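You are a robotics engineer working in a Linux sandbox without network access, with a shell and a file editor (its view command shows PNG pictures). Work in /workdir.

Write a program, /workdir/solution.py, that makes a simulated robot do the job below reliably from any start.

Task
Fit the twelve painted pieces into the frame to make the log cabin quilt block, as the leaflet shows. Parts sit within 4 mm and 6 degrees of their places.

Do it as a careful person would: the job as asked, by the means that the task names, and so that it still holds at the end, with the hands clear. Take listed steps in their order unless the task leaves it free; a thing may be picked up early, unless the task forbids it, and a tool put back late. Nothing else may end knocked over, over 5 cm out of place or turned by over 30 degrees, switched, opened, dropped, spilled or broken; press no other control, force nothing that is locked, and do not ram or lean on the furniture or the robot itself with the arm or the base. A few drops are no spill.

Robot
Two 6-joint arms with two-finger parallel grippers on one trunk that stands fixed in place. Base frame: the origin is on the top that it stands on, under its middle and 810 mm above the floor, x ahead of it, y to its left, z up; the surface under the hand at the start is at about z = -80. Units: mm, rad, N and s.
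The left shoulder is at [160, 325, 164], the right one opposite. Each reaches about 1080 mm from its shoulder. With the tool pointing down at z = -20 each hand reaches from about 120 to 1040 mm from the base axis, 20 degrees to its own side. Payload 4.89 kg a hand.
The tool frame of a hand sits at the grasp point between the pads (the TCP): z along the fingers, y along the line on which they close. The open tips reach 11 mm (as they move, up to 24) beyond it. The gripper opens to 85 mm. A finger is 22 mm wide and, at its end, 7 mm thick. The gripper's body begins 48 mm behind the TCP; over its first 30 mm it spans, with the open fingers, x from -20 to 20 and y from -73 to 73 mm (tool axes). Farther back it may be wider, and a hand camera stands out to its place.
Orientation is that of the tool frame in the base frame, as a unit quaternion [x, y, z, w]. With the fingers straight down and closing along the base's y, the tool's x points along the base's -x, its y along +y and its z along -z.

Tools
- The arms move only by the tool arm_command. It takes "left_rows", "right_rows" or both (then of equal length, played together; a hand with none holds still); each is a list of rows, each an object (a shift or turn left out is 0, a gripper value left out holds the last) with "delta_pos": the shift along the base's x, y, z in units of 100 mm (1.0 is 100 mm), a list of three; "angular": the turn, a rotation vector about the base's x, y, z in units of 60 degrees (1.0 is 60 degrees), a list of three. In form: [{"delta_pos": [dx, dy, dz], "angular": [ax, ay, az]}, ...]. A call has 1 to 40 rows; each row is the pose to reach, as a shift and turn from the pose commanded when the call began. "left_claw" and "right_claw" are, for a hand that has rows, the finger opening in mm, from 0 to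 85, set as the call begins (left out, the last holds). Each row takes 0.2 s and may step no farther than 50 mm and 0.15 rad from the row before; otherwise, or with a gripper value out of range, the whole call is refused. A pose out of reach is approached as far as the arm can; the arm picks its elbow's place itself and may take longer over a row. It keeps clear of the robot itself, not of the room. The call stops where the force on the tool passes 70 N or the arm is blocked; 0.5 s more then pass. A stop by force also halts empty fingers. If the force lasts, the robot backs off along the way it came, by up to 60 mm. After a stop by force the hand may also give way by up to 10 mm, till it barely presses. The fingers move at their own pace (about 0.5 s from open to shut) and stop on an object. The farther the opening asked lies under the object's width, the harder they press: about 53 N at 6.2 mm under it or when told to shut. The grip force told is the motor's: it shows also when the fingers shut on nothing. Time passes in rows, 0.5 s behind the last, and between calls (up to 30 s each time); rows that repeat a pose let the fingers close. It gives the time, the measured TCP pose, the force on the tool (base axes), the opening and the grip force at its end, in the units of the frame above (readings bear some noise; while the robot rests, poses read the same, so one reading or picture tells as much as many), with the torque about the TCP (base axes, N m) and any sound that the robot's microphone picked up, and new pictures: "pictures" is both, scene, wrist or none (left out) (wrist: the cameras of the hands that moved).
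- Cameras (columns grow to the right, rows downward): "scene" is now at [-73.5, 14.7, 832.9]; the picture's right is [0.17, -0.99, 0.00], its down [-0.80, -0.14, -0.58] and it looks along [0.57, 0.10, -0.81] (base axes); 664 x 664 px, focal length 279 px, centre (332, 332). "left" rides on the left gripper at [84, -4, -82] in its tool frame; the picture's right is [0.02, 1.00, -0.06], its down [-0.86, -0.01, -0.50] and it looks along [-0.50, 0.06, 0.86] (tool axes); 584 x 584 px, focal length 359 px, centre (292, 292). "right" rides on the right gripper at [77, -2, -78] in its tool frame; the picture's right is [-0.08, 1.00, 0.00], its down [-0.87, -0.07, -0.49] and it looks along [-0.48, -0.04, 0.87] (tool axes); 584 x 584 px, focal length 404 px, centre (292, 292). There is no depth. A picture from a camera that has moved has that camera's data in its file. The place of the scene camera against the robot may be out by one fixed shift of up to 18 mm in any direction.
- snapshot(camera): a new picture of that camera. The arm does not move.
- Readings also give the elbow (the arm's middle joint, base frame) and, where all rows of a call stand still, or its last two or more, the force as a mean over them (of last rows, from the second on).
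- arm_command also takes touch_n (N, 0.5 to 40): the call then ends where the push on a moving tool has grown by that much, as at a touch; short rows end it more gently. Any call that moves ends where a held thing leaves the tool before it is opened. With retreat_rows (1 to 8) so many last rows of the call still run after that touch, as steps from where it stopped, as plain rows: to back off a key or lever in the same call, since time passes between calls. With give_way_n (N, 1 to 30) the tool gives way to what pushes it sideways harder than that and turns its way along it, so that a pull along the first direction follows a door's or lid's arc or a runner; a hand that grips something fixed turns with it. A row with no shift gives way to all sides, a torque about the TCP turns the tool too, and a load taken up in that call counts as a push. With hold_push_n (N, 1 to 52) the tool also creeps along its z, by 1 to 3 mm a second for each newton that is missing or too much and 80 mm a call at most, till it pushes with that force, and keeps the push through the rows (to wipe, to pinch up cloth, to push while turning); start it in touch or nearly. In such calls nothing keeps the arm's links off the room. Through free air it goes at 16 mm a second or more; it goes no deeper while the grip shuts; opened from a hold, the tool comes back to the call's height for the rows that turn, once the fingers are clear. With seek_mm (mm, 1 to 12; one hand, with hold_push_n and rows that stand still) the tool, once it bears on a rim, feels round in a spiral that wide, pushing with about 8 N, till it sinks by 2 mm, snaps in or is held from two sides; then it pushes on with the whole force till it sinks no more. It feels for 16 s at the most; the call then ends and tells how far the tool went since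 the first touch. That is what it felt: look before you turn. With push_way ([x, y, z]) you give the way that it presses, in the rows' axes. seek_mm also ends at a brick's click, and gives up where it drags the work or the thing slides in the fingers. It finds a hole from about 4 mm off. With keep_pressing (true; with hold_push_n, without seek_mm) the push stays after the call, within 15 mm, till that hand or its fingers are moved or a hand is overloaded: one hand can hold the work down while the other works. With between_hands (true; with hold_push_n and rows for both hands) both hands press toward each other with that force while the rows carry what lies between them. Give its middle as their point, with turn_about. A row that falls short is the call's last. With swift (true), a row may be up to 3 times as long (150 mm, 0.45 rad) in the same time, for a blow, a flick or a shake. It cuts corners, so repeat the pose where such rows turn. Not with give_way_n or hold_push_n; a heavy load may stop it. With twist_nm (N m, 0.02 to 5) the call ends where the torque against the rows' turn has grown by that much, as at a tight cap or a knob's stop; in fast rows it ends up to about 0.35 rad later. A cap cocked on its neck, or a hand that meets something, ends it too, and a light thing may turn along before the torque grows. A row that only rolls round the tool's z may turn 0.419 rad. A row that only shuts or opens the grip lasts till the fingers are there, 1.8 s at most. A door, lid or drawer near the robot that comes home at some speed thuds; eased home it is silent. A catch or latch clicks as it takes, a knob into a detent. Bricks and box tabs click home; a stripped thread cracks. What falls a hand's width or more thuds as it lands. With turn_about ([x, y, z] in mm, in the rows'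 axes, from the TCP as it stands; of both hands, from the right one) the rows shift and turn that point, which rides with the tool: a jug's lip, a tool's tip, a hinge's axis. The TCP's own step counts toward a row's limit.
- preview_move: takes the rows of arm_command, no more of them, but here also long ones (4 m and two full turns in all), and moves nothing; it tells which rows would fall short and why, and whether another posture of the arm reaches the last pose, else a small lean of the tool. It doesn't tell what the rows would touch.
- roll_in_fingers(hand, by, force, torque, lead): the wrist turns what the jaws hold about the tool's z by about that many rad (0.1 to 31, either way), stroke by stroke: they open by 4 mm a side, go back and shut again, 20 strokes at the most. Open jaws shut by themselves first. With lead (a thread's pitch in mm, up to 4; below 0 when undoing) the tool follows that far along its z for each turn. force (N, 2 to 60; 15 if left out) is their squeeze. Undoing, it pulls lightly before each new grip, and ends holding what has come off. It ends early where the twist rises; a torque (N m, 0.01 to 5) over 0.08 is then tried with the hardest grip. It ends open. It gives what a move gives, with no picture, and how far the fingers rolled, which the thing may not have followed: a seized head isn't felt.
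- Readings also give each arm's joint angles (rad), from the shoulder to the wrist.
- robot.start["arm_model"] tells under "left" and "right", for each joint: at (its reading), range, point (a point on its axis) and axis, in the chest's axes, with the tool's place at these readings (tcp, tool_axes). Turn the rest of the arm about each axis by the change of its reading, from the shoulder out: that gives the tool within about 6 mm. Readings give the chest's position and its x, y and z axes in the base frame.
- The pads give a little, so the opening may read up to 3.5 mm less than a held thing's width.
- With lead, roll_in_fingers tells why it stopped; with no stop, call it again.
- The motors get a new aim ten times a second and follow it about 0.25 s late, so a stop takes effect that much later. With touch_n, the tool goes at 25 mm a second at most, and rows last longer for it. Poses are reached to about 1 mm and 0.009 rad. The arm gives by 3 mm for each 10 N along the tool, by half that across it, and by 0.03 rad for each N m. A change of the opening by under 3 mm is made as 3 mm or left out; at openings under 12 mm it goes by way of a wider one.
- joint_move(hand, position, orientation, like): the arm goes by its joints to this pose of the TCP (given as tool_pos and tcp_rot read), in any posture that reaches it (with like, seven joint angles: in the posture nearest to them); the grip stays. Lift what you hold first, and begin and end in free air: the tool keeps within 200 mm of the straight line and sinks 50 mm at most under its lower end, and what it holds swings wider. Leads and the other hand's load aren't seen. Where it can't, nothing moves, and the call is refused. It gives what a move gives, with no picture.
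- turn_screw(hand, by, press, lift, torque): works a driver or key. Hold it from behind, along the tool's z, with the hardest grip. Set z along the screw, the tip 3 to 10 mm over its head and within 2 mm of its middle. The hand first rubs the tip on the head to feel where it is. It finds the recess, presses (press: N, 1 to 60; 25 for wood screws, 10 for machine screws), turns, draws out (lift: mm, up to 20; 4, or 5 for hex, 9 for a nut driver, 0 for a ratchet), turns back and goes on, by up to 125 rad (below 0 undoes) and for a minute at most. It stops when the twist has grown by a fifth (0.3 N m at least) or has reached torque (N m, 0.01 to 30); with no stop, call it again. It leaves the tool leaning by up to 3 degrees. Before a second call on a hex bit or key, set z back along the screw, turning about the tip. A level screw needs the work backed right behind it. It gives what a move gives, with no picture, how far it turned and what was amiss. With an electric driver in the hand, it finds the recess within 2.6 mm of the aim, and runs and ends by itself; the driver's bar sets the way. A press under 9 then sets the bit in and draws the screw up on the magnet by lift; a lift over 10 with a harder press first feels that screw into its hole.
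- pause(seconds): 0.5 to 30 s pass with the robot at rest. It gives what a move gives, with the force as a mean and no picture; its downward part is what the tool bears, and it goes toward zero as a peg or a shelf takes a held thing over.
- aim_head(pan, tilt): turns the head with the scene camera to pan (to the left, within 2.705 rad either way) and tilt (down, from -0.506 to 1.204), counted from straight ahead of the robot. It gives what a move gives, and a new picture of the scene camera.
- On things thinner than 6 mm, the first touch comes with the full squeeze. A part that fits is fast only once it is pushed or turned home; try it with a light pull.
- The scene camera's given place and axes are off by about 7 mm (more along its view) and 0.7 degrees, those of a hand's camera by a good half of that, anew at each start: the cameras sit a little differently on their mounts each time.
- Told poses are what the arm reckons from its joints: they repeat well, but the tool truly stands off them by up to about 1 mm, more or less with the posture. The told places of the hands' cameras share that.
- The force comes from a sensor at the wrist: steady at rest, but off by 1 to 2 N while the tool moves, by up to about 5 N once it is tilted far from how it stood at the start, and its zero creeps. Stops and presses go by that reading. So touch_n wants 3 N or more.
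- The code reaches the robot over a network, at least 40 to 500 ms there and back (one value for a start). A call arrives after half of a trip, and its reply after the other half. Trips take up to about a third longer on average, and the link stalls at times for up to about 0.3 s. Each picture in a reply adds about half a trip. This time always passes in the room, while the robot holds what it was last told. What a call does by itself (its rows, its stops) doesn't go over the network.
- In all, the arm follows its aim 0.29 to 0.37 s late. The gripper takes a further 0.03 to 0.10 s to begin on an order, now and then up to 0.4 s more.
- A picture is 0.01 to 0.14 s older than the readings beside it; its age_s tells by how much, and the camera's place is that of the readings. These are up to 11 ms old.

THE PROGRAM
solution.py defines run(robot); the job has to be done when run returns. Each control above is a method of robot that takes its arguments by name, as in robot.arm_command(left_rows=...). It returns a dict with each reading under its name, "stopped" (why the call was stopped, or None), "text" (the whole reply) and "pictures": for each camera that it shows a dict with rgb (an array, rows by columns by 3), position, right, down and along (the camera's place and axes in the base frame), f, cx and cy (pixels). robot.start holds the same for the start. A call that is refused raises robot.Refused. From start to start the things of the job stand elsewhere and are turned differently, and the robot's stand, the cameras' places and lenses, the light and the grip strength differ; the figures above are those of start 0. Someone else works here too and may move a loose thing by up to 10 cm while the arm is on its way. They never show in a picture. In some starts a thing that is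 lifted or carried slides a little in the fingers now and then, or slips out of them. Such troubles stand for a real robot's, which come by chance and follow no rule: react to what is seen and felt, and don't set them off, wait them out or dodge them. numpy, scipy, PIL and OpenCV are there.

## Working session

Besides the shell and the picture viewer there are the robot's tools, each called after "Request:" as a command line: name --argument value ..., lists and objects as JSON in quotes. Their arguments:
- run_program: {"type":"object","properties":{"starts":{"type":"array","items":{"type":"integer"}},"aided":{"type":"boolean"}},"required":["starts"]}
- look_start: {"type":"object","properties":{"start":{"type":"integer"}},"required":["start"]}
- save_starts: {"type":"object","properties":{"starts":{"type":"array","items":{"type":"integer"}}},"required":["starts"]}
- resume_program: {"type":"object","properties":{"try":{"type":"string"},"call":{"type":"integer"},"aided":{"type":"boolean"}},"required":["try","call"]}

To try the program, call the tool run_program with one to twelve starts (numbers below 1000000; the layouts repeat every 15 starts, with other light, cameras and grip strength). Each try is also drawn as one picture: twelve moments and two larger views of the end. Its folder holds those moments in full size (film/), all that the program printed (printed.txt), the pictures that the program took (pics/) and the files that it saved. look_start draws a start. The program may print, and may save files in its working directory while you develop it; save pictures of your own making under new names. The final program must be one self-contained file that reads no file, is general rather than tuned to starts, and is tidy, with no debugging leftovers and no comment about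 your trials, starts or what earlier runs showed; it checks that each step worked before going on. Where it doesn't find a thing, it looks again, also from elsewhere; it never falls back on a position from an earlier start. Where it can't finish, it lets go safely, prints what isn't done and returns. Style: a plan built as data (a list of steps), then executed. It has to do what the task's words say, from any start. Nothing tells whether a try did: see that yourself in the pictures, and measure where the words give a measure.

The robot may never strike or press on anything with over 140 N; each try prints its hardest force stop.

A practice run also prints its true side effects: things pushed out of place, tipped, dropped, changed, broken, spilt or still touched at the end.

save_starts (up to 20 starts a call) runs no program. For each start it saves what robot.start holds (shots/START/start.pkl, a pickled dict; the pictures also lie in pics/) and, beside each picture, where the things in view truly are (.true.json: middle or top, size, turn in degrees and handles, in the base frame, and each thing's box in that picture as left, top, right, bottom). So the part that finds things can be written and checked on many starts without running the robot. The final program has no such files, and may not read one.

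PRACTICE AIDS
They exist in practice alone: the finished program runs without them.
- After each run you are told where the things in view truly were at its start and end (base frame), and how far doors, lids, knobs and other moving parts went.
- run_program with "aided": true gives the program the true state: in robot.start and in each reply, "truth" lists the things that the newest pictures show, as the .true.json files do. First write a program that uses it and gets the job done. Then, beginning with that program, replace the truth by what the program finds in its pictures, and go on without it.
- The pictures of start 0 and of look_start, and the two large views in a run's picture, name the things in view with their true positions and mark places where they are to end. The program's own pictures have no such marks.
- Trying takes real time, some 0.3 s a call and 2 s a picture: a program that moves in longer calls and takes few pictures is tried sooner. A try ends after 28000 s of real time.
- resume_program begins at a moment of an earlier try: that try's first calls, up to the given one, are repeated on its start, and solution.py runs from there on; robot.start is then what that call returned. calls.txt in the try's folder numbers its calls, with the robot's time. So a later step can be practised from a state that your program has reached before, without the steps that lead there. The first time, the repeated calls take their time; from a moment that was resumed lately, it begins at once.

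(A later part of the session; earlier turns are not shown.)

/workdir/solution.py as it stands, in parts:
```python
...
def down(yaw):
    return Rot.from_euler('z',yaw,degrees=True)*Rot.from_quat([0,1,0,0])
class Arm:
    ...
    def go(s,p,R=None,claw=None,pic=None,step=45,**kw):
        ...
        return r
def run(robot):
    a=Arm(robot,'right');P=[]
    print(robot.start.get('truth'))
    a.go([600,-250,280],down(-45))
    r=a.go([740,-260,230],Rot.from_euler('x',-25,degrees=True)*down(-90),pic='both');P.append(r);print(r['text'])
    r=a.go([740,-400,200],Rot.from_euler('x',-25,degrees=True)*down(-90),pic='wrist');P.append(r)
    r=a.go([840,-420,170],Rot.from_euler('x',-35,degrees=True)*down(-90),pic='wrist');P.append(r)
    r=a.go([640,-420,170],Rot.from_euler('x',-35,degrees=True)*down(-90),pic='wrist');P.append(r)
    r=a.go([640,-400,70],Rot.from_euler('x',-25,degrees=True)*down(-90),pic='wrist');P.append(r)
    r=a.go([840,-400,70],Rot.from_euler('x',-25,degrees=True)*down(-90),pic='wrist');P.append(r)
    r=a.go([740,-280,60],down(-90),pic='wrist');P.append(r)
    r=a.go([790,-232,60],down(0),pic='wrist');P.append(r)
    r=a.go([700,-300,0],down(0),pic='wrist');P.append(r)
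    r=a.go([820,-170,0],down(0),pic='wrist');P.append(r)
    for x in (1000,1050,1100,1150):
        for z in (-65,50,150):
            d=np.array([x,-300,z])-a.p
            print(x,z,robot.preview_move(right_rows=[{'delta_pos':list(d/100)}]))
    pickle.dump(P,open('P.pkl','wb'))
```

```bash
cd /workdir; python3 - <<'E'
s=open('solution.py').read()
i=s.index('def run(')
open('lib0.py','w').write(s[:i])
open('solution.py','w').write(s[:i]+'''
def run(robot):
    a=Arm(robot,'right');P=[]
    a.go([550,-300,280],down(0))
    def pic(p,R): P.append(a.go(p,R,pic='wrist'))
    for yaw in (0,60,120,170,-60,-120,-165):
        u=np.array([np.cos(np.radians(yaw)),np.sin(np.radians(yaw)),0])
        if yaw==-60: a.go([780,-270,150],down(30))
        pic(np.array([783,-263,130])+u*10,down(yaw))
    a.go([780,-270,100],down(-90))
    tl=lambda t,y:Rot.from_euler('y',-t,degrees=True)*down(y)
    pic([930,-177,-10],tl(10,-90))
    pic([930,-290,-10],tl(10,-90))
    pic([930,-110,-10],tl(10,-45))
    pic([920,-230,-20],tl(20,0))
    pic([920,-110,-20],tl(20,0))
    pic([930,-340,-20],tl(20,0))
    pic([900,-110,-40],tl(40,0))
    a.go([900,-110,50],tl(0,0))
    pic([600,-140,-20],tl(0,0))
    pic([600,-250,-20],tl(0,0))
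    pic([650,-150,-20],tl(0,0))
    a.go([780,-270,30],down(-5),claw=0)
    c=np.array([783,-262.5,0]);R=Rot.from_euler('z',-5,degrees=True)
    for name,q in (('hearth',[0,0,0]),('floor',[50,0,0]),('floor',[-50,0,0]),('rim',[0,99,0]),('rim',[50,-99,0]),('table',[30,160,0]),('plate',[10,127,0])):
        p=c+R.apply(q)
        a.go([p[0],p[1],0])
        r=a.go([p[0],p[1],-70],step=2,touch_n=4)
        print(name,r['right_tool_pos'],r['right_contact_force'],r['stopped'])
        r=robot.pause(seconds=0.5)
        print(name,r['right_tool_pos'],r['right_contact_force'])
        a.p=np.array(r['right_tool_pos'])
        a.go([p[0],p[1],0])
    p=c+R.apply([55,0,0])
    for w in (0,15,25,35,50,65,75,85):
        a.go([p[0],p[1],-15],claw=w);a.go([p[0],p[1],-15])
        r=a.go([p[0],p[1],-70],step=1.5,touch_n=4)
        r=robot.pause(seconds=0.5)
        print('w',w,r['right_width'],r['right_tool_pos'],r['right_contact_force'])
        a.p=np.array(r['right_tool_pos'])
        r=a.go([p[0],p[1],-15],pic='wrist');P.append(r)
        a.p=np.array(r['right_tool_pos'])
    pickle.dump([robot.start]+P,open('P.pkl','wb'))
''')
E
python3 -c "
import json
for o in json.load(open('shots/20/pics/000_scene.true.json'))['things']: print(o['centre'],o['size'],o['yaw'],o['tilt'],o['foot_top_z'])"
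```

```text
[618.0, -107.0, -66.0] [25.0, 25.0, 19.0] 114.0 0 [-76.0, -57.0]
[598.0, -178.0, -66.0] [50.0, 25.0, 19.0] -21.0 0 [-76.0, -57.0]
[707.0, -85.0, -66.0] [50.0, 25.0, 19.0] -132.0 0 [-76.0, -57.0]
[420.0, -198.0, -66.0] [75.0, 25.0, 19.0] 171.0 0 [-76.0, -57.0]
[964.0, -343.0, -66.0] [75.0, 25.0, 19.0] 37.0 0 [-76.0, -57.0]
[848.0, -454.0, -66.0] [101.0, 25.0, 19.0] 178.0 0 [-76.0, -57.0]
[491.0, -322.0, -66.0] [101.0, 25.0, 19.0] -171.0 0 [-76.0, -57.0]
[967.0, -409.0, -66.0] [126.0, 25.0, 19.0] 178.0 0 [-76.0, -57.0]
[1020.0, -218.0, -66.0] [126.0, 25.0, 19.0] -140.0 0 [-76.0, -57.0]
[463.0, -124.0, -66.0] [151.0, 25.0, 19.0] 18.0 0 [-76.0, -57.0]
[578.0, -260.0, -66.0] [151.0, 25.0, 19.0] -172.0 0 [-76.0, -57.0]
[939.0, -179.0, -64.0] [176.0, 25.0, 19.0] -89.0 90 [-76.0, -51.0]
[674.0, -592.0, 50.0] [399.0, 183.0, 252.0] 178.0 0 [-76.0, 176.0]
[782.0, -276.0, -58.0] [215.0, 242.0, 28.0] 175.0 0 [-72.0, -43.0]
```

Request:
run_program --starts '[5]'

```text
start 5: the program ran to its end; ended at 214 s after 90 calls; force stops 0; side effects: none; picture: runs/005_start5/film.png
truly, at the start (base frame, mm): painted square middle [618.0, -107.0, -66.0], turned 114.0 degrees; painted strip middle [598.0, -178.0, -66.0], turned -21.0 degrees; painted strip middle [707.0, -85.0, -66.0], turned -132.0 degrees; painted strip middle [420.0, -198.0, -66.0], turned 171.0 degrees; painted strip middle [964.0, -343.0, -66.0], turned 37.0 degrees; painted strip middle [848.0, -454.0, -66.0], turned 178.0 degrees; painted strip middle [491.0, -322.0, -66.0], turned -171.0 degrees; painted strip middle [967.0, -409.0, -66.0], turned 178.0 degrees; painted strip middle [1030.0, -218.0, -66.0], turned -134.0 degrees; painted strip middle [463.0, -124.0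, -66.0], turned 18.0 degrees; painted strip middle [578.0, -260.0, -66.0], turned -172.0 degrees; painted strip middle [949.0, -177.0, -66.0], turned -91.0 degrees; block leaflet middle [674.0, -592.0, 50.0], turned 178.0 degrees
truly, at the end (base frame, mm): painted square middle [618.0, -107.0, -66.0], turned 114.0 degrees; painted strip middle [598.0, -178.0, -66.0], turned -21.0 degrees; painted strip middle [707.0, -85.0, -66.0], turned -132.0 degrees; painted strip middle [420.0, -198.0, -66.0], turned 171.0 degrees; painted strip middle [964.0, -343.0, -66.0], turned 37.0 degrees; painted strip middle [491.0, -322.0, -66.0], turned -171.0 degrees; painted strip middle [967.0, -409.0, -66.0], turned 178.0 degrees; painted strip middle [1030.0, -218.0, -66.0], turned -134.0 degrees; painted strip middle [463.0, -124.0, -66.0], turned 18.0 degrees; painted strip middle [578.0, -260.0, -66.0], turned -172.0 degrees; painted strip middle [949.0, -177.0, -66.0], turned -91.0 degrees; block frame middle [782.0, -276.0, -58.0], turned 175.0 degrees; block leaflet middle [674.0, -592.0, 50.0], turned 178.0 degrees
5] 49.9 [0.023, 0.927, 0.0, 1.159, 2.084, 1.569, 0.112]
[ 837.8 -267.3  -15. ] [837.5, -267.3, -15.4] [0.044, 0.999, 0.001, -0.001] None [0.3, -0.6, -0.7] 64.9 [0.023, 0.927, 0.0, 1.159, 2.084, 1.569, 0.112]
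[ 837.8 -267.3  -15. ] [837.4, -267.3, -15.4] [0.044, 0.999, 0.001, -0.001] None [0.1, -0.6, -0.6] 64.9 [0.023, 0.927, 0.0, 1.159, 2.084, 1.569, 0.112]
[ 837.8 -267.3  -70. ] [838.5, -267.3, -44.6] [0.044, 0.999, 0.0, -0.001] stopped in row 22 (right hand): the force on the tool changed by as much as was asked; the commanded pose now lies on the row's line, as far along as the tool got [-0.1, -0.2, 0.7] 64.9 [0.024, 0.967, 0.0, 1.162, 2.129, 1.571, 0.112]
w 65 64.9 [838.5, -267.3, -44.6] [-0.2, -0.5, 0.8]
[ 837.8 -267.3  -15. ] [837.2, -266.8, -15.1] [0.044, 0.999, 0.001, -0.001] None [0.2, -0.4, -0.4] 64.9 [0.024, 0.925, 0.0, 1.159, 2.084, 1.569, 0.113]
[ 837.8 -267.3  -15. ] [837.7, -268.2, -15.3] [0.044, 0.999, 0.001, -0.001] None [-0.1, -0.1, -0.3] 74.8 [0.023, 0.927, 0.0, 1.157, 2.082, 1.569, 0.112]
[ 837.8 -267.3  -15. ] [837.7, -268.2, -15.3] [0.044, 0.999, 0.001, -0.001] None [0.0, -0.1, -0.3] 74.8 [0.023, 0.927, 0.0, 1.157, 2.082, 1.569, 0.112]
[ 837.8 -267.3  -70. ] [838.1, -267.5, -47.7] [0.044, 0.999, 0.0, -0.001] stopped in row 25 (right hand): the force on the tool changed by as much as was asked; the commanded pose now lies on the row's line, as far along as the tool got [-0.2, -0.4, 0.8] 74.8 [0.024, 0.97, 0.0, 1.164, 2.135, 1.571, 0.112]
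w 75 74.8 [838.1, -267.5, -47.7] [-0.2, -0.6, 0.7]
[ 837.8 -267.3  -15. ] [837.5, -267.2, -15.2] [0.044, 0.999, 0.001, -0.001] None [0.1, -0.5, -0.5] 74.8 [0.024, 0.925, 0.0, 1.159, 2.082, 1.569, 0.112]
[ 837.8 -267.3  -15. ] [837.5, -267.2, -15.2] [0.044, 0.999, 0.001, -0.001] None [0.3, -0.6, -0.7] 84.7 [0.024, 0.927, 0.0, 1.157, 2.082, 1.569, 0.112]
[ 837.8 -267.3  -15. ] [837.5, -267.2, -15.2] [0.044, 0.999, 0.001, -0.001] None [0.1, -0.8, -0.3] 84.7 [0.024, 0.927, 0.0, 1.157, 2.082, 1.569, 0.112]
[ 837.8 -267.3  -70. ] [838.1, -267.3, -51.3] [0.044, 0.999, 0.0, -0.001] stopped in row 28 (right hand): the force on the tool changed by as much as was asked; the commanded pose now lies on the row's line, as far along as the tool got [-0.2, -0.1, 0.7] 84.7 [0.024, 0.976, 0.0, 1.166, 2.14, 1.571, 0.112]
w 85 84.7 [838.1, -267.3, -51.3] [-0.1, 0.0, 0.6]
[ 837.8 -267.3  -15. ] [837.6, -267.4, -15.1] [0.044, 0.999, 0.001, -0.001] None [-0.2, -0.4, -0.4] 84.7 [0.023, 0.927, 0.0, 1.157, 2.082, 1.569, 0.112]
```

```bash
cd /workdir; grep -v '^\[' runs/005_start5/printed.txt | cut -c1-100; head -22 runs/005_start5/printed.txt | cut -c1-170; python3 -c "
from PIL import Image
import pickle
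P=pickle.load(open('runs/005_start5/P.pkl','rb'))
W=Image.new('RGB',(584*3,584*3))
for k,n in enumerate([8,10,11,12,13,14,15,16,17]):
    W.paste(Image.fromarray(P[n]['pictures']['right']['rgb']).point(lambda v:min(255,v*1.5)),((k%3)*584,(k//3)*584))
W.save('v/a.png')"
```

```text
hearth [782.9, -262.3, -19.4] [0.2, -0.4, 0.4] stopped in row 12 (right hand): the force on the tool
hearth [783.0, -262.3, -19.4] [0.4, -0.4, 0.3]
floor [832.1, -267.3, -38.6] [0.3, -0.2, 1.0] stopped in row 22 (right hand): the force on the tool 
floor [832.1, -267.3, -38.6] [0.4, -0.5, 0.6]
floor [733.2, -257.8, -38.1] [0.1, -0.1, 0.2] stopped in row 22 (right hand): the force on the tool 
floor [733.3, -257.8, -38.2] [0.1, -0.2, 0.1]
rim [791.9, -163.7, -31.0] [0.2, -0.2, 0.3] stopped in row 18 (right hand): the force on the tool ch
rim [792.0, -163.7, -31.0] [0.1, -0.2, 0.3]
rim [824.3, -366.0, -30.7] [0.1, -0.5, 0.6] stopped in row 18 (right hand): the force on the tool ch
rim [824.3, -366.0, -30.7] [0.2, -0.3, 0.4]
table [826.7, -105.1, -52.1] [-0.1, -0.5, 0.6] stopped in row 28 (right hand): the force on the tool
table [826.6, -105.1, -52.1] [-0.2, -0.6, 0.3]
plate [804.0, -136.9, -47.9] [0.4, -0.4, 1.1] stopped in row 26 (right hand): the force on the tool 
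plate [804.0, -136.9, -47.9] [0.3, -0.5, 0.7]
w 0 0.0 [838.5, -267.7, -38.3] [0.1, -0.2, 0.6]
w 15 14.7 [838.1, -266.6, -38.0] [0.1, -0.3, -0.1]
w 25 24.9 [838.7, -267.5, -38.3] [0.3, -0.5, 0.3]
w 35 34.8 [838.1, -267.4, -39.1] [0.2, -0.4, -0.1]
w 50 49.9 [838.1, -267.4, -41.1] [0.1, -0.4, -0.2]
w 65 64.9 [838.5, -267.3, -44.6] [-0.2, -0.5, 0.8]
w 75 74.8 [838.1, -267.5, -47.7] [-0.2, -0.6, 0.7]
w 85 84.7 [838.1, -267.3, -51.3] [-0.1, 0.0, 0.6]
[ 550 -300  280] [549.4, -299.8, 279.9] [0.0, 1.0, -0.001, 0.0] None [-0.3, -0.1, -0.2] 85.1 [-0.028, 0.0, 0.0, 1.744, 1.744, 1.573, -0.028]
[ 793. -263.  130.] [792.7, -263.0, 129.7] [0.0, 1.0, 0.0, 0.0] None [0.1, -0.1, 0.1] 85.1 [0.031, 0.674, 0.0, 1.22, 1.894, 1.571, 0.03]
[ 788.  -254.3  130. ] [787.5, -254.1, 129.6] [-0.499, 0.867, 0.0, 0.001] None [0.5, -0.4, -0.2] 85.1 [0.044, 0.667, 0.0, 1.232, 1.901, 1.571, -1.002]
[ 778.  -254.3  130. ] [777.7, -254.5, 130.2] [0.865, -0.502, -0.001, -0.001] None [0.4, -0.4, -0.4] 85.1 [0.044, 0.644, 0.0, 1.269, 1.913, 1.569, -2.049]
[ 773.2 -261.3  130. ] [772.6, -261.0, 129.7] [0.996, -0.087, -0.001, 0.0] None [0.4, 0.2, -0.3] 85.1 [0.035, 0.63, 0.0, 1.293, 1.922, 1.571, -2.932]
[ 780 -270  150] [779.5, -269.9, 149.7] [-0.259, 0.966, -0.001, 0.001] None [0.0, -0.3, -0.5] 85.1 [0.023, 0.623, 0.0, 1.251, 1.88, 1.573, -0.501]
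[ 788.  -271.7  130. ] [788.2, -271.5, 129.7] [0.5, 0.866, -0.003, -0.001] None [-0.1, 0.1, 0.0] 85.1 [0.021, 0.661, 0.0, 1.239, 1.897, 1.574, 1.068]
[ 778.  -271.7  130. ] [777.4, -271.9, 130.0] [0.866, 0.5, -0.002, -0.001] None [0.1, -0.5, 0.3] 85.1 [0.019, 0.637, 0.0, 1.281, 1.913, 1.569, 2.114]
[ 773.3 -265.6  130. ] [773.2, -265.7, 129.7] [0.992, 0.129, -0.001, -0.002] None [0.3, -0.5, 0.4] 85.1 [0.026, 0.628, 0.0, 1.297, 1.923, 1.567, 2.909]
[ 780 -270  100] [779.8, -270.0, 99.8] [0.708, 0.706, -0.001, 0.0] None [-0.2, -0.2, 0.4] 85.1 [0.023, 0.668, 0.0, 1.311, 1.977, 1.573, 1.595]
[ 930 -177  -10] [929.8, -176.7, -10.5] [0.706, 0.703, 0.06, 0.06] None [-0.4, -0.1, 0.3] 85.1 [0.129, 1.136, 0.0, 0.778, 2.082, 1.593, 1.702]
[ 930 -290  -10] [929.6, -290.1, -9.5] [0.706, 0.703, 0.06, 0.06] None [0.3, 0.6, 0.0] 85.1 [-0.005, 1.061, 0.0, 0.927, 2.159, 1.571, 1.569]
[ 930 -110  -10] [929.3, -110.1, -9.7] [0.383, 0.92, 0.031, 0.081] None [0.0, -0.4, 0.5] 85.1 [0.208, 1.208, 0.0, 0.628, 2.005, 1.611, 0.991]
[ 920 -230  -20] [919.4, -230.0, -20.1] [0.002, 0.985, 0.0, 0.173] None [0.2, 0.8, 0.3] 85.1 [0.072, 1.026, 0.0, 1.11, 2.484, 1.595, 0.07]
[ 920 -110  -20] [920.1, -109.7, -19.8] [0.002, 0.985, 0.0, 0.173] None [-0.1, 0.1, 0.2] 85.1 [0.218, 1.117, 0.0, 0.92, 2.375, 1.646, 0.209]
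[ 930 -340  -20] [929.2, -339.9, -20.1] [0.002, 0.985, 0.0, 0.173] None [-0.1, 0.5, 0.4] 85.1 [-0.068, 1.007, 0.0, 1.15, 2.505, 1.548, -0.061]
[ 900 -110  -40] [899.7, -109.9, -40.0] [0.002, 0.94, 0.0, 0.342] None [-0.3, 0.4, 0.5] 85.1 [0.246, 1.105, 0.0, 1.234, 3.023, 1.73, 0.194]
[ 900 -110   50] [899.5, -110.5, 50.2] [0.002, 1.0, 0.002, 0.002] None [0.1, -0.3, -0.6] 85.1 [0.202, 1.182, 0.0, 0.475, 1.66, 1.569, 0.206]
[ 600 -140  -20] [599.8, -140.3, -20.2] [0.002, 1.0, -0.001, -0.001] None [0.8, -0.1, -0.2] 85.1 [0.257, 0.588, 0.0, 1.836, 2.423, 1.571, 0.26]
[ 600 -250  -20] [599.6, -249.9, -19.6] [0.002, 1.0, -0.001, -0.001] None [0.1, 0.1, 0.2] 85.1 [0.066, 0.52, 0.0, 1.965, 2.482, 1.573, 0.07]
[ 650 -150  -20] [649.2, -149.6, -20.2] [0.002, 1.0, -0.001, -0.001] None [0.2, -0.5, -0.3] 85.1 [0.222, 0.656, 0.0, 1.705, 2.358, 1.573, 0.225]
[ 780 -270   30] [779.6, -270.2, 29.9] [0.044, 0.999, 0.001, -0.001] None [0.0, 0.1, 0.0] 0.0 [0.021, 0.745, 0.0, 1.374, 2.117, 1.569, 0.11]
```

View /workdir/v/a.png

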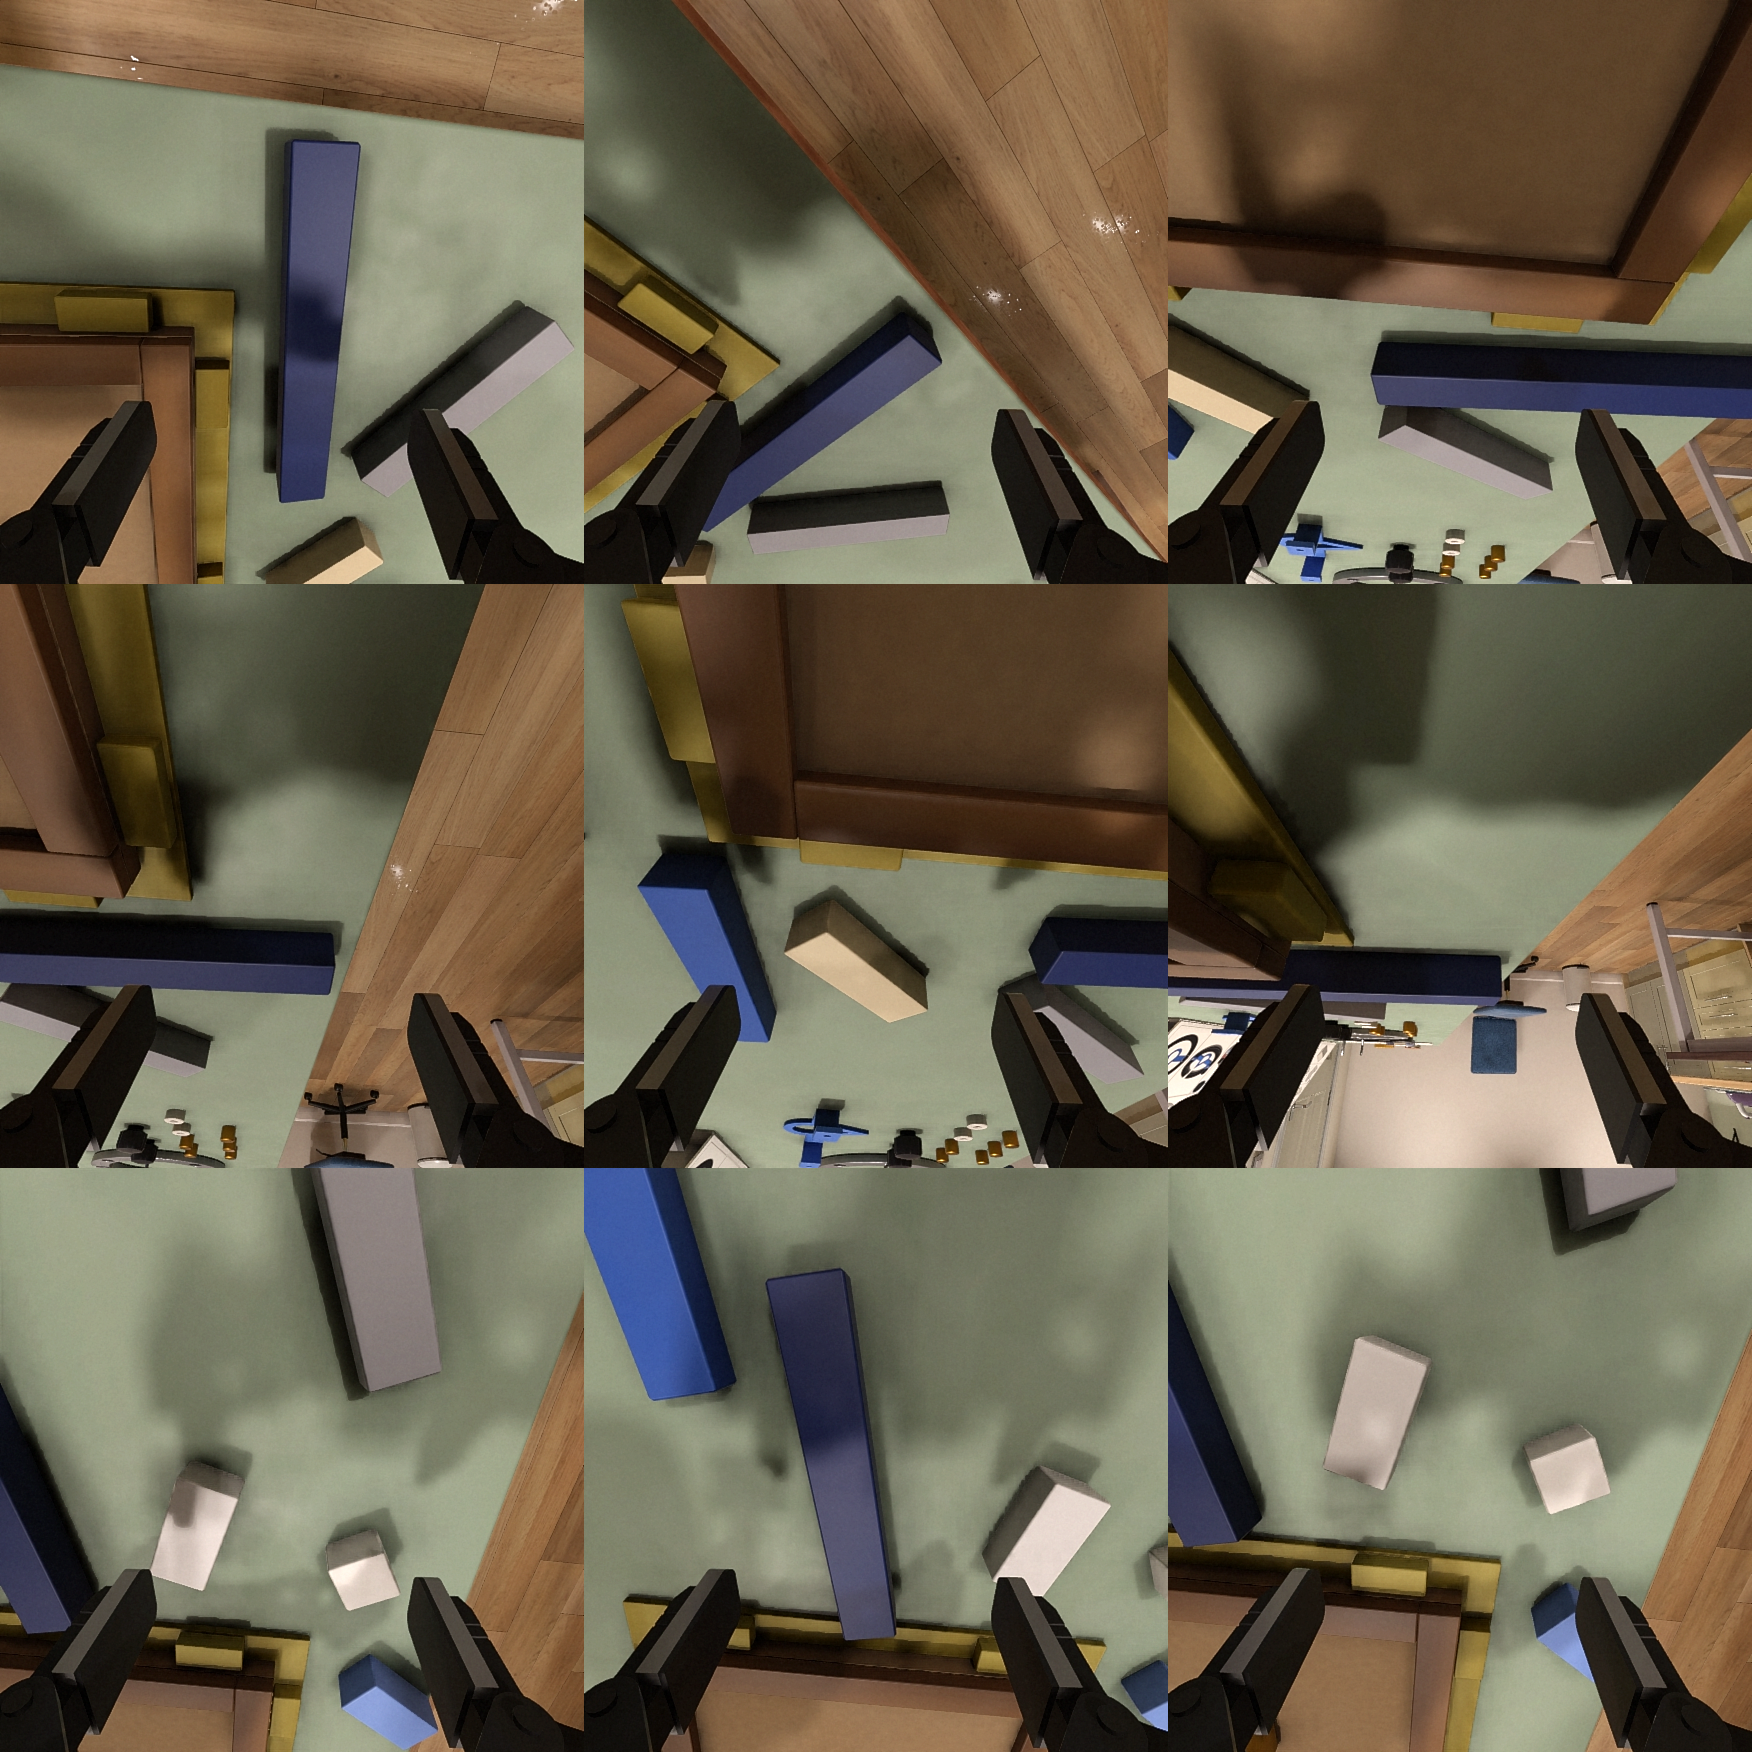

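```bash
cd /workdir; python3 -c "
from PIL import Image
import pickle,numpy as np
P=pickle.load(open('runs/005_start5/P.pkl','rb'))
W=Image.new('RGB',(500*3,500*2))
for k,(n,x,y,s) in enumerate([(10,260,285,110),(14,250,340,110),(13,430,310,110),(15,160,280,110),(16,170,80,110),(17,380,0,130)]):
    im=Image.fromarray(P[n]['pictures']['right']['rgb']).crop((x,y,x+s,y+s)).resize((500,500),Image.BICUBIC).point(lambda v:255*(v/200)**0.55)
    W.paste(im,((k%3)*500,(k//3)*500))
W.save('v/a.png')
W=Image.new('RGB',(400*4,400*2))
for k,n in enumerate([1,3,4,6,18,20,22,24]):
    W.paste(Image.fromarray(P[n]['pictures']['right']['rgb']).resize((400,400)).point(lambda v:min(255,v*1.5)),((k%4)*400,(k//4)*400))
W.save('v/b.png')
"
```

```text
(no output)
```

View /workdir/v/a.png

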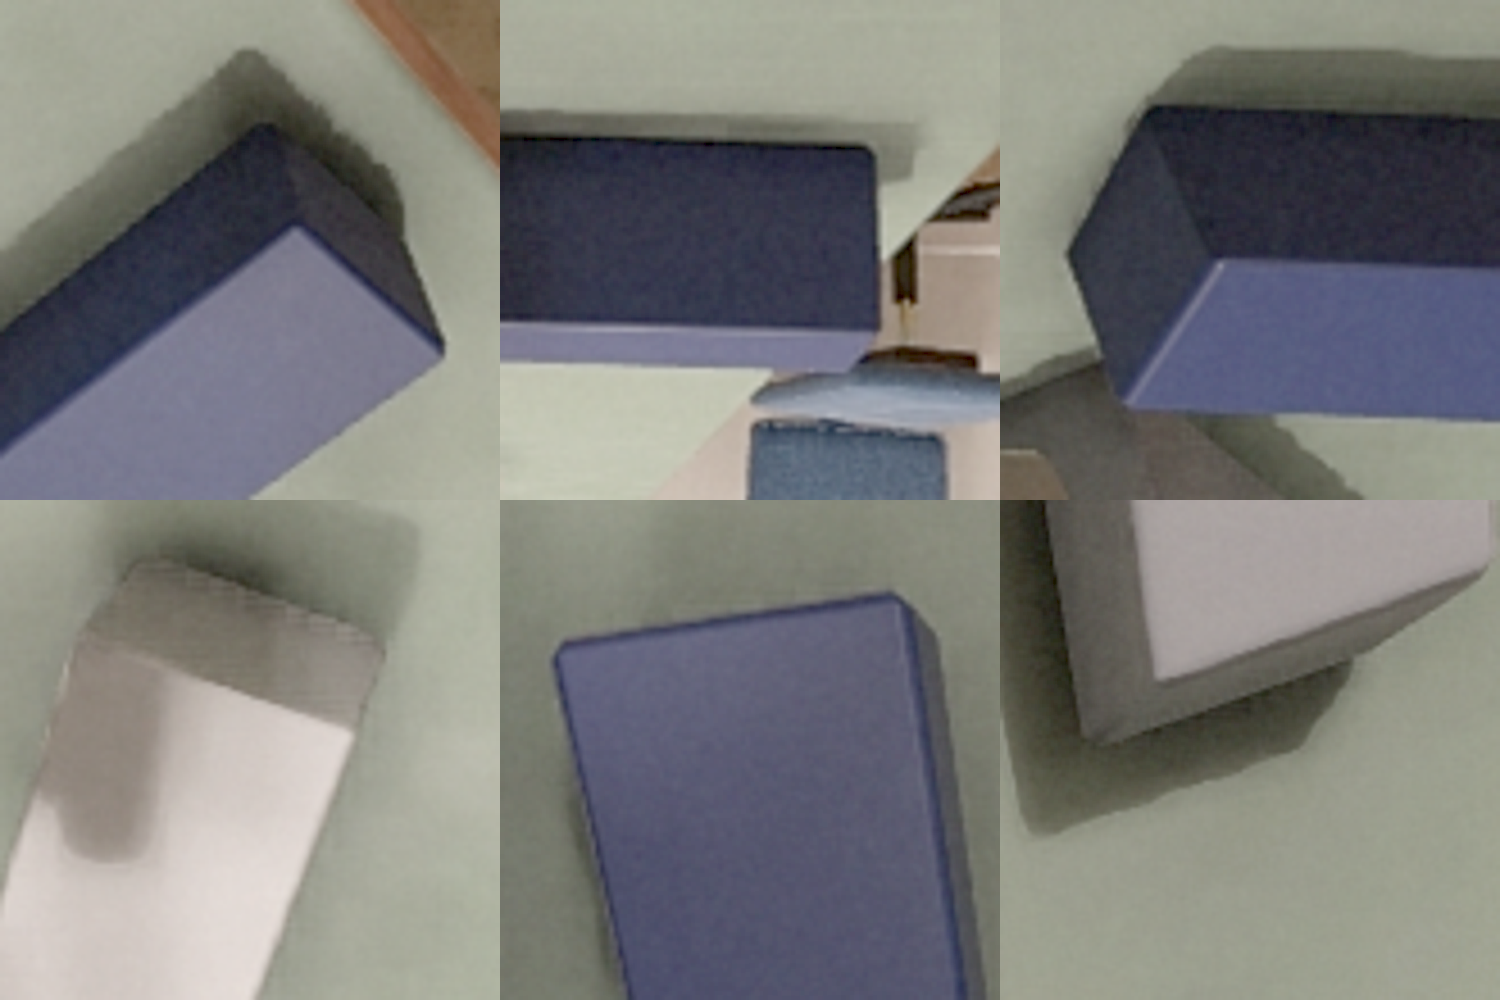

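View /workdir/v/b.png

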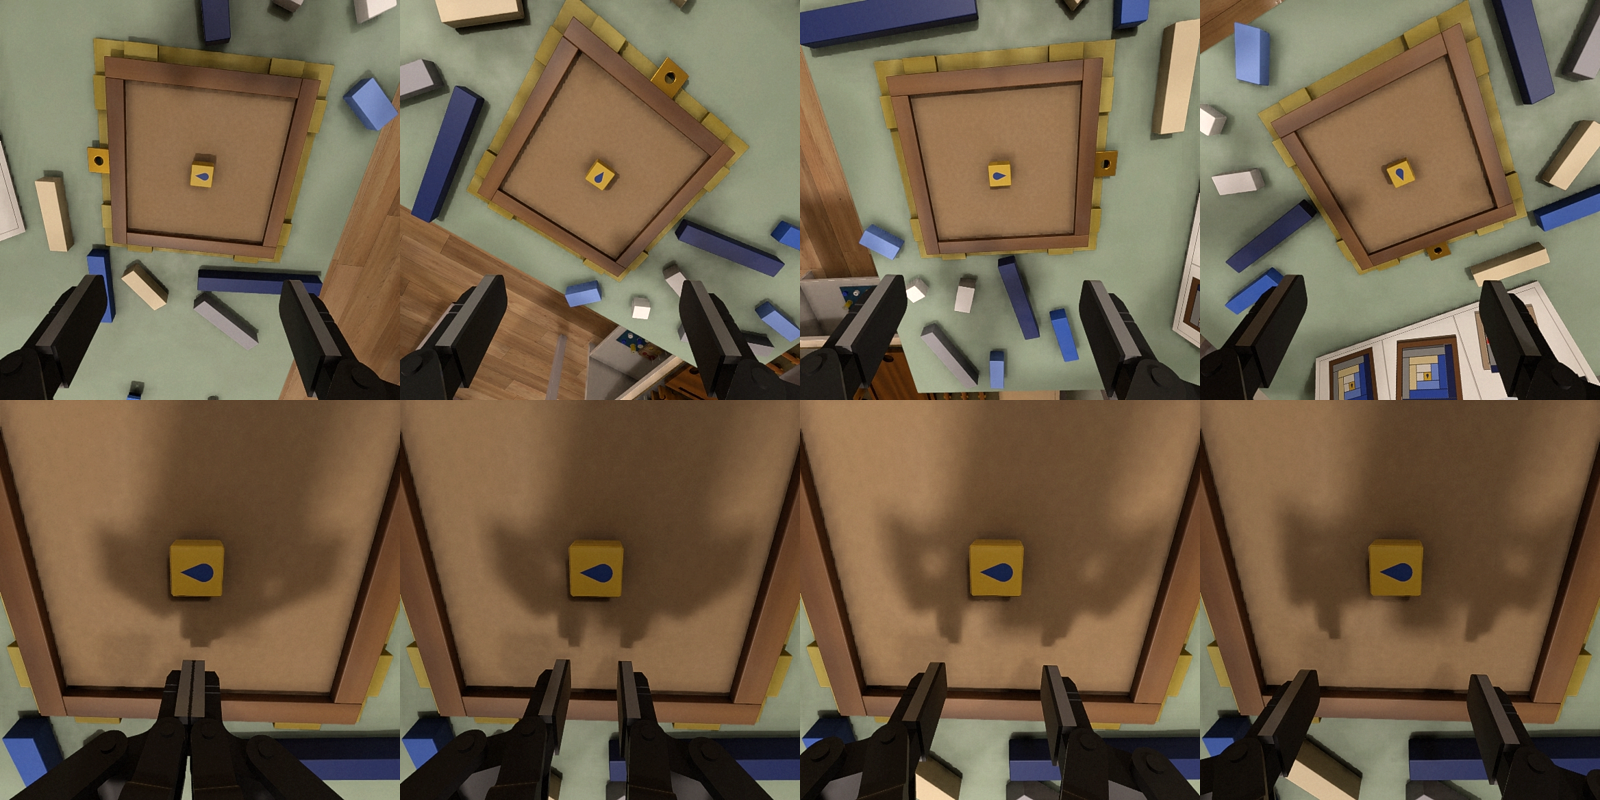

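```bash
cd /workdir; cat > t1.py <<'E'
import pickle,numpy as np,cv2
from scipy.spatial.transform import Rotation as Rot
from scipy.optimize import least_squares
P=pickle.load(open('runs/005_start5/P.pkl','rb'))
for r in P[:9]:
    p=r['pictures']['right'];R=Rot.from_quat(r['right_tcp_rot']).as_matrix()
    print(np.round(R.T@(p['position']-r['right_tool_pos']),2),np.round(R.T@p['along'],4),p['f'],p['age_s'])
def rect(p,c,yaw,z,half,res):
    g=np.arange(-half,half,res);X,Y=np.meshgrid(g,-g)
    ca,sa=np.cos(yaw),np.sin(yaw)
    W=np.stack([c[0]+ca*X-sa*Y,c[1]+sa*X+ca*Y,0*X+z],-1)-p['position']
    d=W@p['along']
    return cv2.remap(p['rgb'],(p['cx']-.5+p['f']*(W@p['right'])/d).astype('f4'),(p['cy']-.5+p['f']*(W@p['down'])/d).astype('f4'),cv2.INTER_CUBIC)
ims=[rect(P[i]['pictures']['right'],[783,-262.5],np.radians(175),-54.6,150,0.4) for i in (1,4)]
im=np.hstack(ims)
for x in range(0,1500,25): cv2.line(im,(x,370),(x,380 if x%125 else 395),(255,255,255),1)
cv2.imwrite('v/a.png',np.clip(im[...,::-1]*1.4,0,255))
E
python3 t1.py
```

```text
[ 85.4   -0.63 -81.6 ] [-0.379  -0.024   0.9251] 342.2 0.042
[ 85.2  -1.  -81.9] [-0.379  -0.0231  0.9251] 342.2 0.02
[ 85.3   -0.92 -81.75] [-0.38   -0.0217  0.9248] 342.2 0.035
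[ 85.08  -1.19 -81.93] [-0.3797 -0.0231  0.9249] 342.2 0.028
[ 85.17  -0.89 -81.77] [-0.3804 -0.0251  0.9246] 342.2 0.043
[ 85.27  -0.98 -81.8 ] [-0.3781 -0.023   0.9255] 342.2 0.024
[ 85.07  -0.81 -81.71] [-0.378  -0.0257  0.9255] 342.2 0.04
[ 85.05  -0.88 -81.42] [-0.3798 -0.0256  0.9247] 342.2 0.032
[ 85.17  -1.1  -82.04] [-0.3786 -0.0244  0.9253] 342.2 0.04[ WARN:0@0.473] global loadsave.cpp:1063 imwrite_ Unsupported depth image for selected encoder is fallbacked to CV_8U.
```

View /workdir/v/a.png

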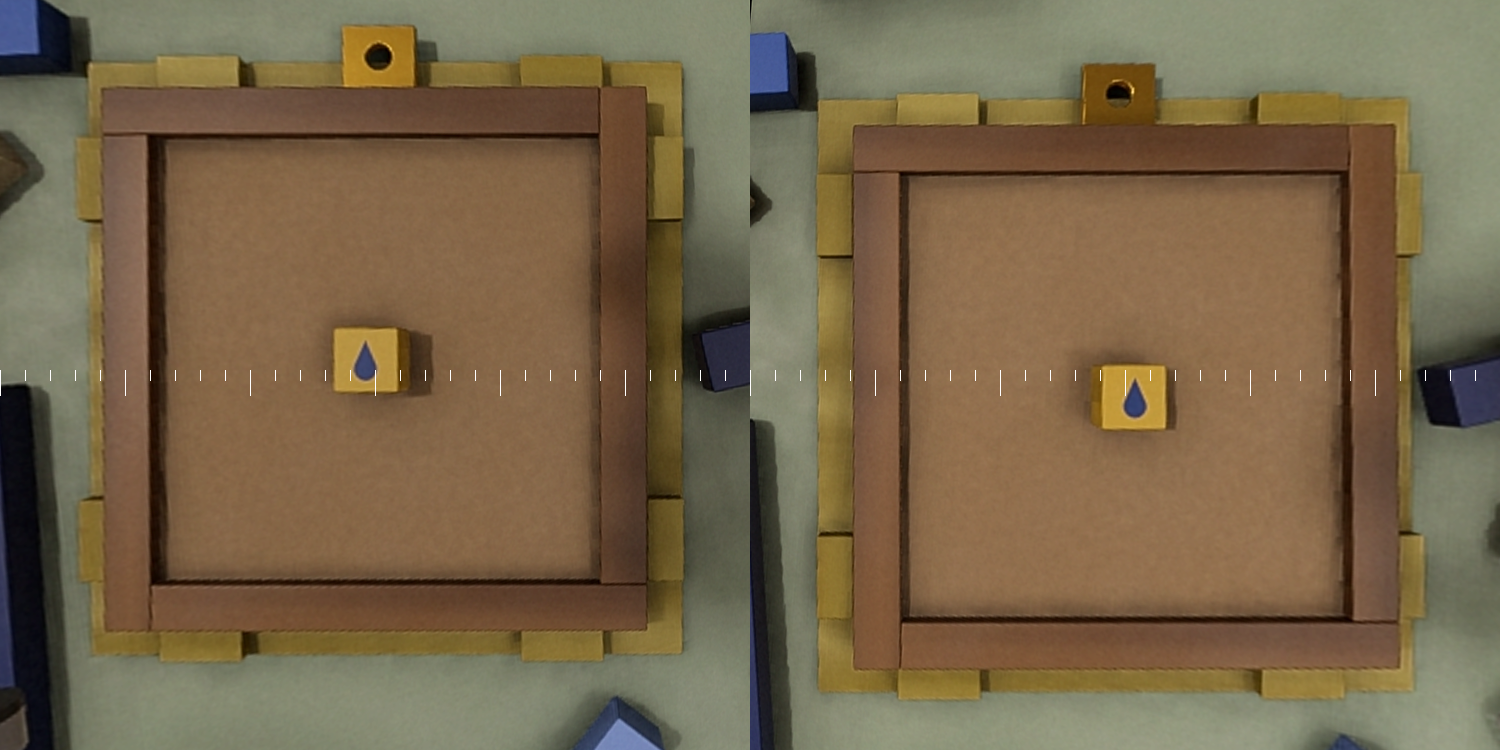

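```bash
cd /workdir; cat > t2.py <<'E'
import json,numpy as np,os,glob
D={}
for s in map(int,os.listdir('shots')):
    d=D.setdefault(s%15,{})
    for f in glob.glob(f'shots/{s}/pics/*.true.json'):
        for o in json.load(open(f))['things']:
            if 'paint' in o['name']: d[round(o['size'][0]/o['size'][1])]=o['size'][0];d['h']=o['size'][2]
            elif 'frame' in o['name']: d['f']=o['size'];d['fc']=o['centre'],o['yaw']
            elif 'block leaf' in o['name']: d['l']=o['size'];d['lc']=o['centre'],o['yaw']
k=np.arange(0.9,1.1,0.0001)
for g in np.arange(0,1.3,0.1):
    oks=[]
    for F in np.arange(203,206,0.1):
        ok=True
        for d in D.values():
            m=abs(k*18-d['h'])<=.501
            for n in range(1,8): m&=abs(k*(24*n-g)-d[n])<=.501
            if 'f' in d: m&=abs(k*F-d['f'][0])<=.501
            ok&=m.any()
        if ok: oks.append(round(F,1))
    print(round(g,1),[float(x) for x in oks])
for s,d in sorted(D.items()):
    if 'lc' in d and 'fc' in d:
        a=np.radians(d['fc'][1]);R=np.array([[np.cos(a),np.sin(a)],[-np.sin(a),np.cos(a)]])
        print(s,d[7],d['l'],np.round(R@(np.array(d['lc'][0][:2])-d['fc'][0][:2])),(d['lc'][1]-d['fc'][1]+180)%360-180)
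E
python3 t2.py
```

```text
0.0 []
0.1 []
0.2 []
0.3 []
0.4 []
0.5 [203.8, 203.9, 204.0, 204.1]
0.6 [203.7, 203.8, 203.9, 204.0]
0.7 []
0.8 []
0.9 []
1.0 []
1.1 []
1.2 []
0 156.0 [416.0, 191.0, 263.0] [ 54. 328.] 9.0
2 178.0 [426.0, 195.0, 269.0] [ 75. 326.] 11.0
3 156.0 [429.0, 197.0, 271.0] [ 79. 312.] 10.0
5 176.0 [399.0, 183.0, 252.0] [ 80. 324.] 3.0
6 155.0 [449.0, 206.0, 284.0] [ 55. 350.] 4.0
7 171.0 [390.0, 179.0, 247.0] [ 92. 320.] -14.0
9 171.0 [444.0, 204.0, 281.0] [-21. 316.] -1.0
10 156.0 [424.0, 194.0, 268.0] [ -2. 325.] 0.0
11 171.0 [422.0, 193.0, 266.0] [-82. 325.] -2.0
12 173.0 [397.0, 182.0, 251.0] [ 88. 300.] 1.0
13 164.0 [448.0, 205.0, 283.0] [ 79. 315.] 1.0
```

```bash
cd /workdir; cat > t3.py <<'E'
import pickle,numpy as np,cv2,sys
from scipy.spatial.transform import Rotation as Rot
from scipy.optimize import least_squares
np.set_printoptions(precision=3,suppress=True,linewidth=150)
P=pickle.load(open('runs/005_start5/P.pkl','rb'))
V=[P[i]['pictures']['right'] for i in [1,2,3,4,5,6,7,18,11,13,17]]
def proj(p,c,W):
    R=np.stack([p['right'],p['down'],p['along']],1)
    q=((W-p['position'])@R-c[:3])@Rot.from_rotvec(c[3:6]).as_matrix()
    xy=q[:,:2]/q[:,2:]
    xy=xy*(1+c[7]*(xy**2).sum(1,keepdims=True))
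    return xy*p['f']*(1+c[6])+p['cx']-.5+c[8:10]
def model(m):
    k,inn,hw,zr,zh=m[4:9]
    X=[];T=[];E=[]
    for e,(a,z,n) in enumerate(((102,zr,30),(inn,zr,30),(hw,zh,8))):
        for q in range(4):
            R=Rot.from_euler('z',q*np.pi/2+m[3])
            t=np.linspace(-.85,.85,n)*a
            X.append(R.apply(np.stack([t,0*t+a,0*t+z],1))*k+m[:3]);T.append(R.apply(np.tile([1.,0,0],(n,1))));E+=[e*4+q]*n
    return np.vstack(X),np.vstack(T),np.array(E)
def meas(p,c,X,T,rad):
    a=proj(p,c,X);t=proj(p,c,X+T)-a;t/=np.linalg.norm(t,axis=1)[:,None];n=t[:,::-1]*[1,-1]
    o=np.arange(-rad-.5,rad+.51,.25)
    im=cv2.GaussianBlur(p['rgb'].astype('f4'),(0,0),.6)
    S=0
    for s in(-2,-1,0,1,2):
        g=(a+s*t)[:,None]+o[None,:,None]*n[:,None]
        S=S+cv2.remap(im,g[...,0].astype('f4'),g[...,1].astype('f4'),cv2.INTER_CUBIC)/5
    G=np.linalg.norm(S[:,4:]-S[:,:-4],axis=2);o=o[2:-2]
    j=G.argmax(1);ok=(j>0)&(j<len(o)-1)&(G.max(1)>4)&(a.min(1)>8)&(a.max(1)<576)&(a[:,1]<380);j=j.clip(1,len(o)-2);i=np.arange(len(j))
    d=o[j]+.25*.5*(G[i,j-1]-G[i,j+1])/(G[i,j-1]-2*G[i,j]+G[i,j+1]-1e-9)
    return a+d[:,None]*n,n,ok
H=[]
for p in V[:7]:
    im=p['rgb'].astype('f4')+5;y=np.log(im[...,1]/im[...,2]);m=(y>.6)[215:300,250:340]
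    n,l,st,ce=cv2.connectedComponentsWithStats(m.astype('u1'));H.append(ce[1+st[1:,4].argmax()]+[250,215])
f=lambda x:np.concatenate([proj(p,np.r_[x[:2],np.zeros(8)],np.array([[x[2],x[3],-43]]))[0]-h for p,h in zip(V,H)])
x=least_squares(f,[0,0,783,-262]).x
for free in ([],[6],[6,7],[6,7,8,9]):
    c=np.r_[x[:2],np.zeros(8)];m=np.array([x[2],x[3],-62.1,np.radians(175),1.053,84,11.75,7,18])
    ci=[0,1,2,3,4,5]+free;mi=[0,1,3,4,5,6,7]
    for it,rad in enumerate((5,4,3,3,2,1.5,1.5)):
        vs=V[:7] if it<3 else V
        X,T,E=model(m);M=[meas(p,c,X,T,rad) for p in vs]
        def res(z,split=False):
            c2=c.copy();m2=m.copy();c2[ci]=z[:len(ci)];m2[mi]=z[len(ci):]
            X=model(m2)[0]
            r=[(((proj(p,c2,X)-q)*n).sum(1))[ok] for p,(q,n,ok) in zip(vs,M)]
            return r if split else np.concatenate(r+[c2[:3]/4,(m2[5:8]-[84,11.75,7])*(10 if it<3 else .1)])
        z=least_squares(res,np.r_[c[ci],m[mi]],loss='cauchy',f_scale=rad/4,x_scale='jac').x
        c[ci]=z[:len(ci)];m[mi]=z[len(ci):]
    print(free,c,m,np.array([np.median(abs(r)) for r in res(z,True)]))
    if free==[6,7]:
        for r,(q,n,ok) in zip(res(z,True),M): print(np.array([np.median(r[E[ok]==e]) if (E[ok]==e).sum()>3 else np.nan for e in range(12)]).round(2))
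E
python3 t3.py
```

```text
[] [ 0.877 -0.052 -2.539 -0.003  0.029 -0.051  0.     0.     0.     0.   ] [ 782.569 -261.417  -62.1      3.115    1.078   84.631   11.323    7.046   18.   ] [0.147 0.157 0.173 0.153 0.106 0.11  0.152 0.135 0.514   nan   nan]
[6] [ 0.9    0.503 -2.263 -0.001  0.029 -0.049 -0.005  0.     0.     0.   ] [ 782.569 -261.413  -62.1      3.113    1.081   84.637   11.332    7.051   18.   ] [0.133 0.157 0.178 0.15  0.113 0.116 0.136 0.11  0.533 0.865   nan]
[6, 7] [ 0.896  0.164  0.076 -0.002  0.029 -0.049 -0.012 -0.02   0.     0.   ] [ 782.565 -261.406  -62.1      3.112    1.086   84.563   11.259    6.51    18.   ] [0.155 0.183 0.187 0.16  0.151 0.123 0.151 0.192 0.363   nan   nan]
[ 0.02 -0.1  -0.24  0.69  0.06 -0.16  0.03 -0.01  0.04 -0.12  0.25  0.17]
[-0.11  0.17 -0.23  0.69 -0.38  0.05  0.02 -0.16 -0.21 -0.15  0.18  0.1 ]
[-0.07 -0.24 -0.23 -0.12 -0.22 -0.2  -0.04  0.05 -0.02 -0.18  0.13  0.01]
[-0.15  0.47 -0.13 -0.26  0.02  0.02  0.04 -0.17 -0.21  0.07  0.29 -0.11]
[ 0.18  0.26  0.12  0.39  0.22  0.03 -0.03  0.12  0.03  0.1   0.07 -0.01]
[ 0.06  0.26  0.12 -0.11  0.13  0.09 -0.07  0.1  -0.07  0.23 -0.01 -0.21]
[ 0.04  0.55  0.2   0.03  0.19 -0.02  0.26  0.21 -0.03 -0.11  0.11  0.02]
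[  nan   nan   nan   nan  0.08   nan  0.03   nan   nan -0.57   nan -0.27]
[  nan -0.34   nan   nan   nan  0.01   nan   nan   nan   nan   nan   nan]
[nan nan nan nan nan nan nan nan nan nan nan nan]
[nan nan nan nan nan nan nan nan nan nan nan nan]
[6, 7, 8, 9] [ 0.246 -0.843 -2.194 -0.022  0.033 -0.062  0.05  -0.006  0.028  8.077] [ 782.524 -261.474  -62.1      3.126    1.027   84.612   11.316    6.597   18.   ] [0.137 0.176 0.169 0.166 0.153 0.132 0.149 0.301 0.794 0.824   nan]
numpy/_core/fromnumeric.py:3860: RuntimeWarning: Mean of empty slice.
  return _methods._mean(a, axis=axis, dtype=dtype,
numpy/_core/_methods.py:144: RuntimeWarning: invalid value encountered in scalar divide
  ret = ret.dtype.type(ret / rcount)
```

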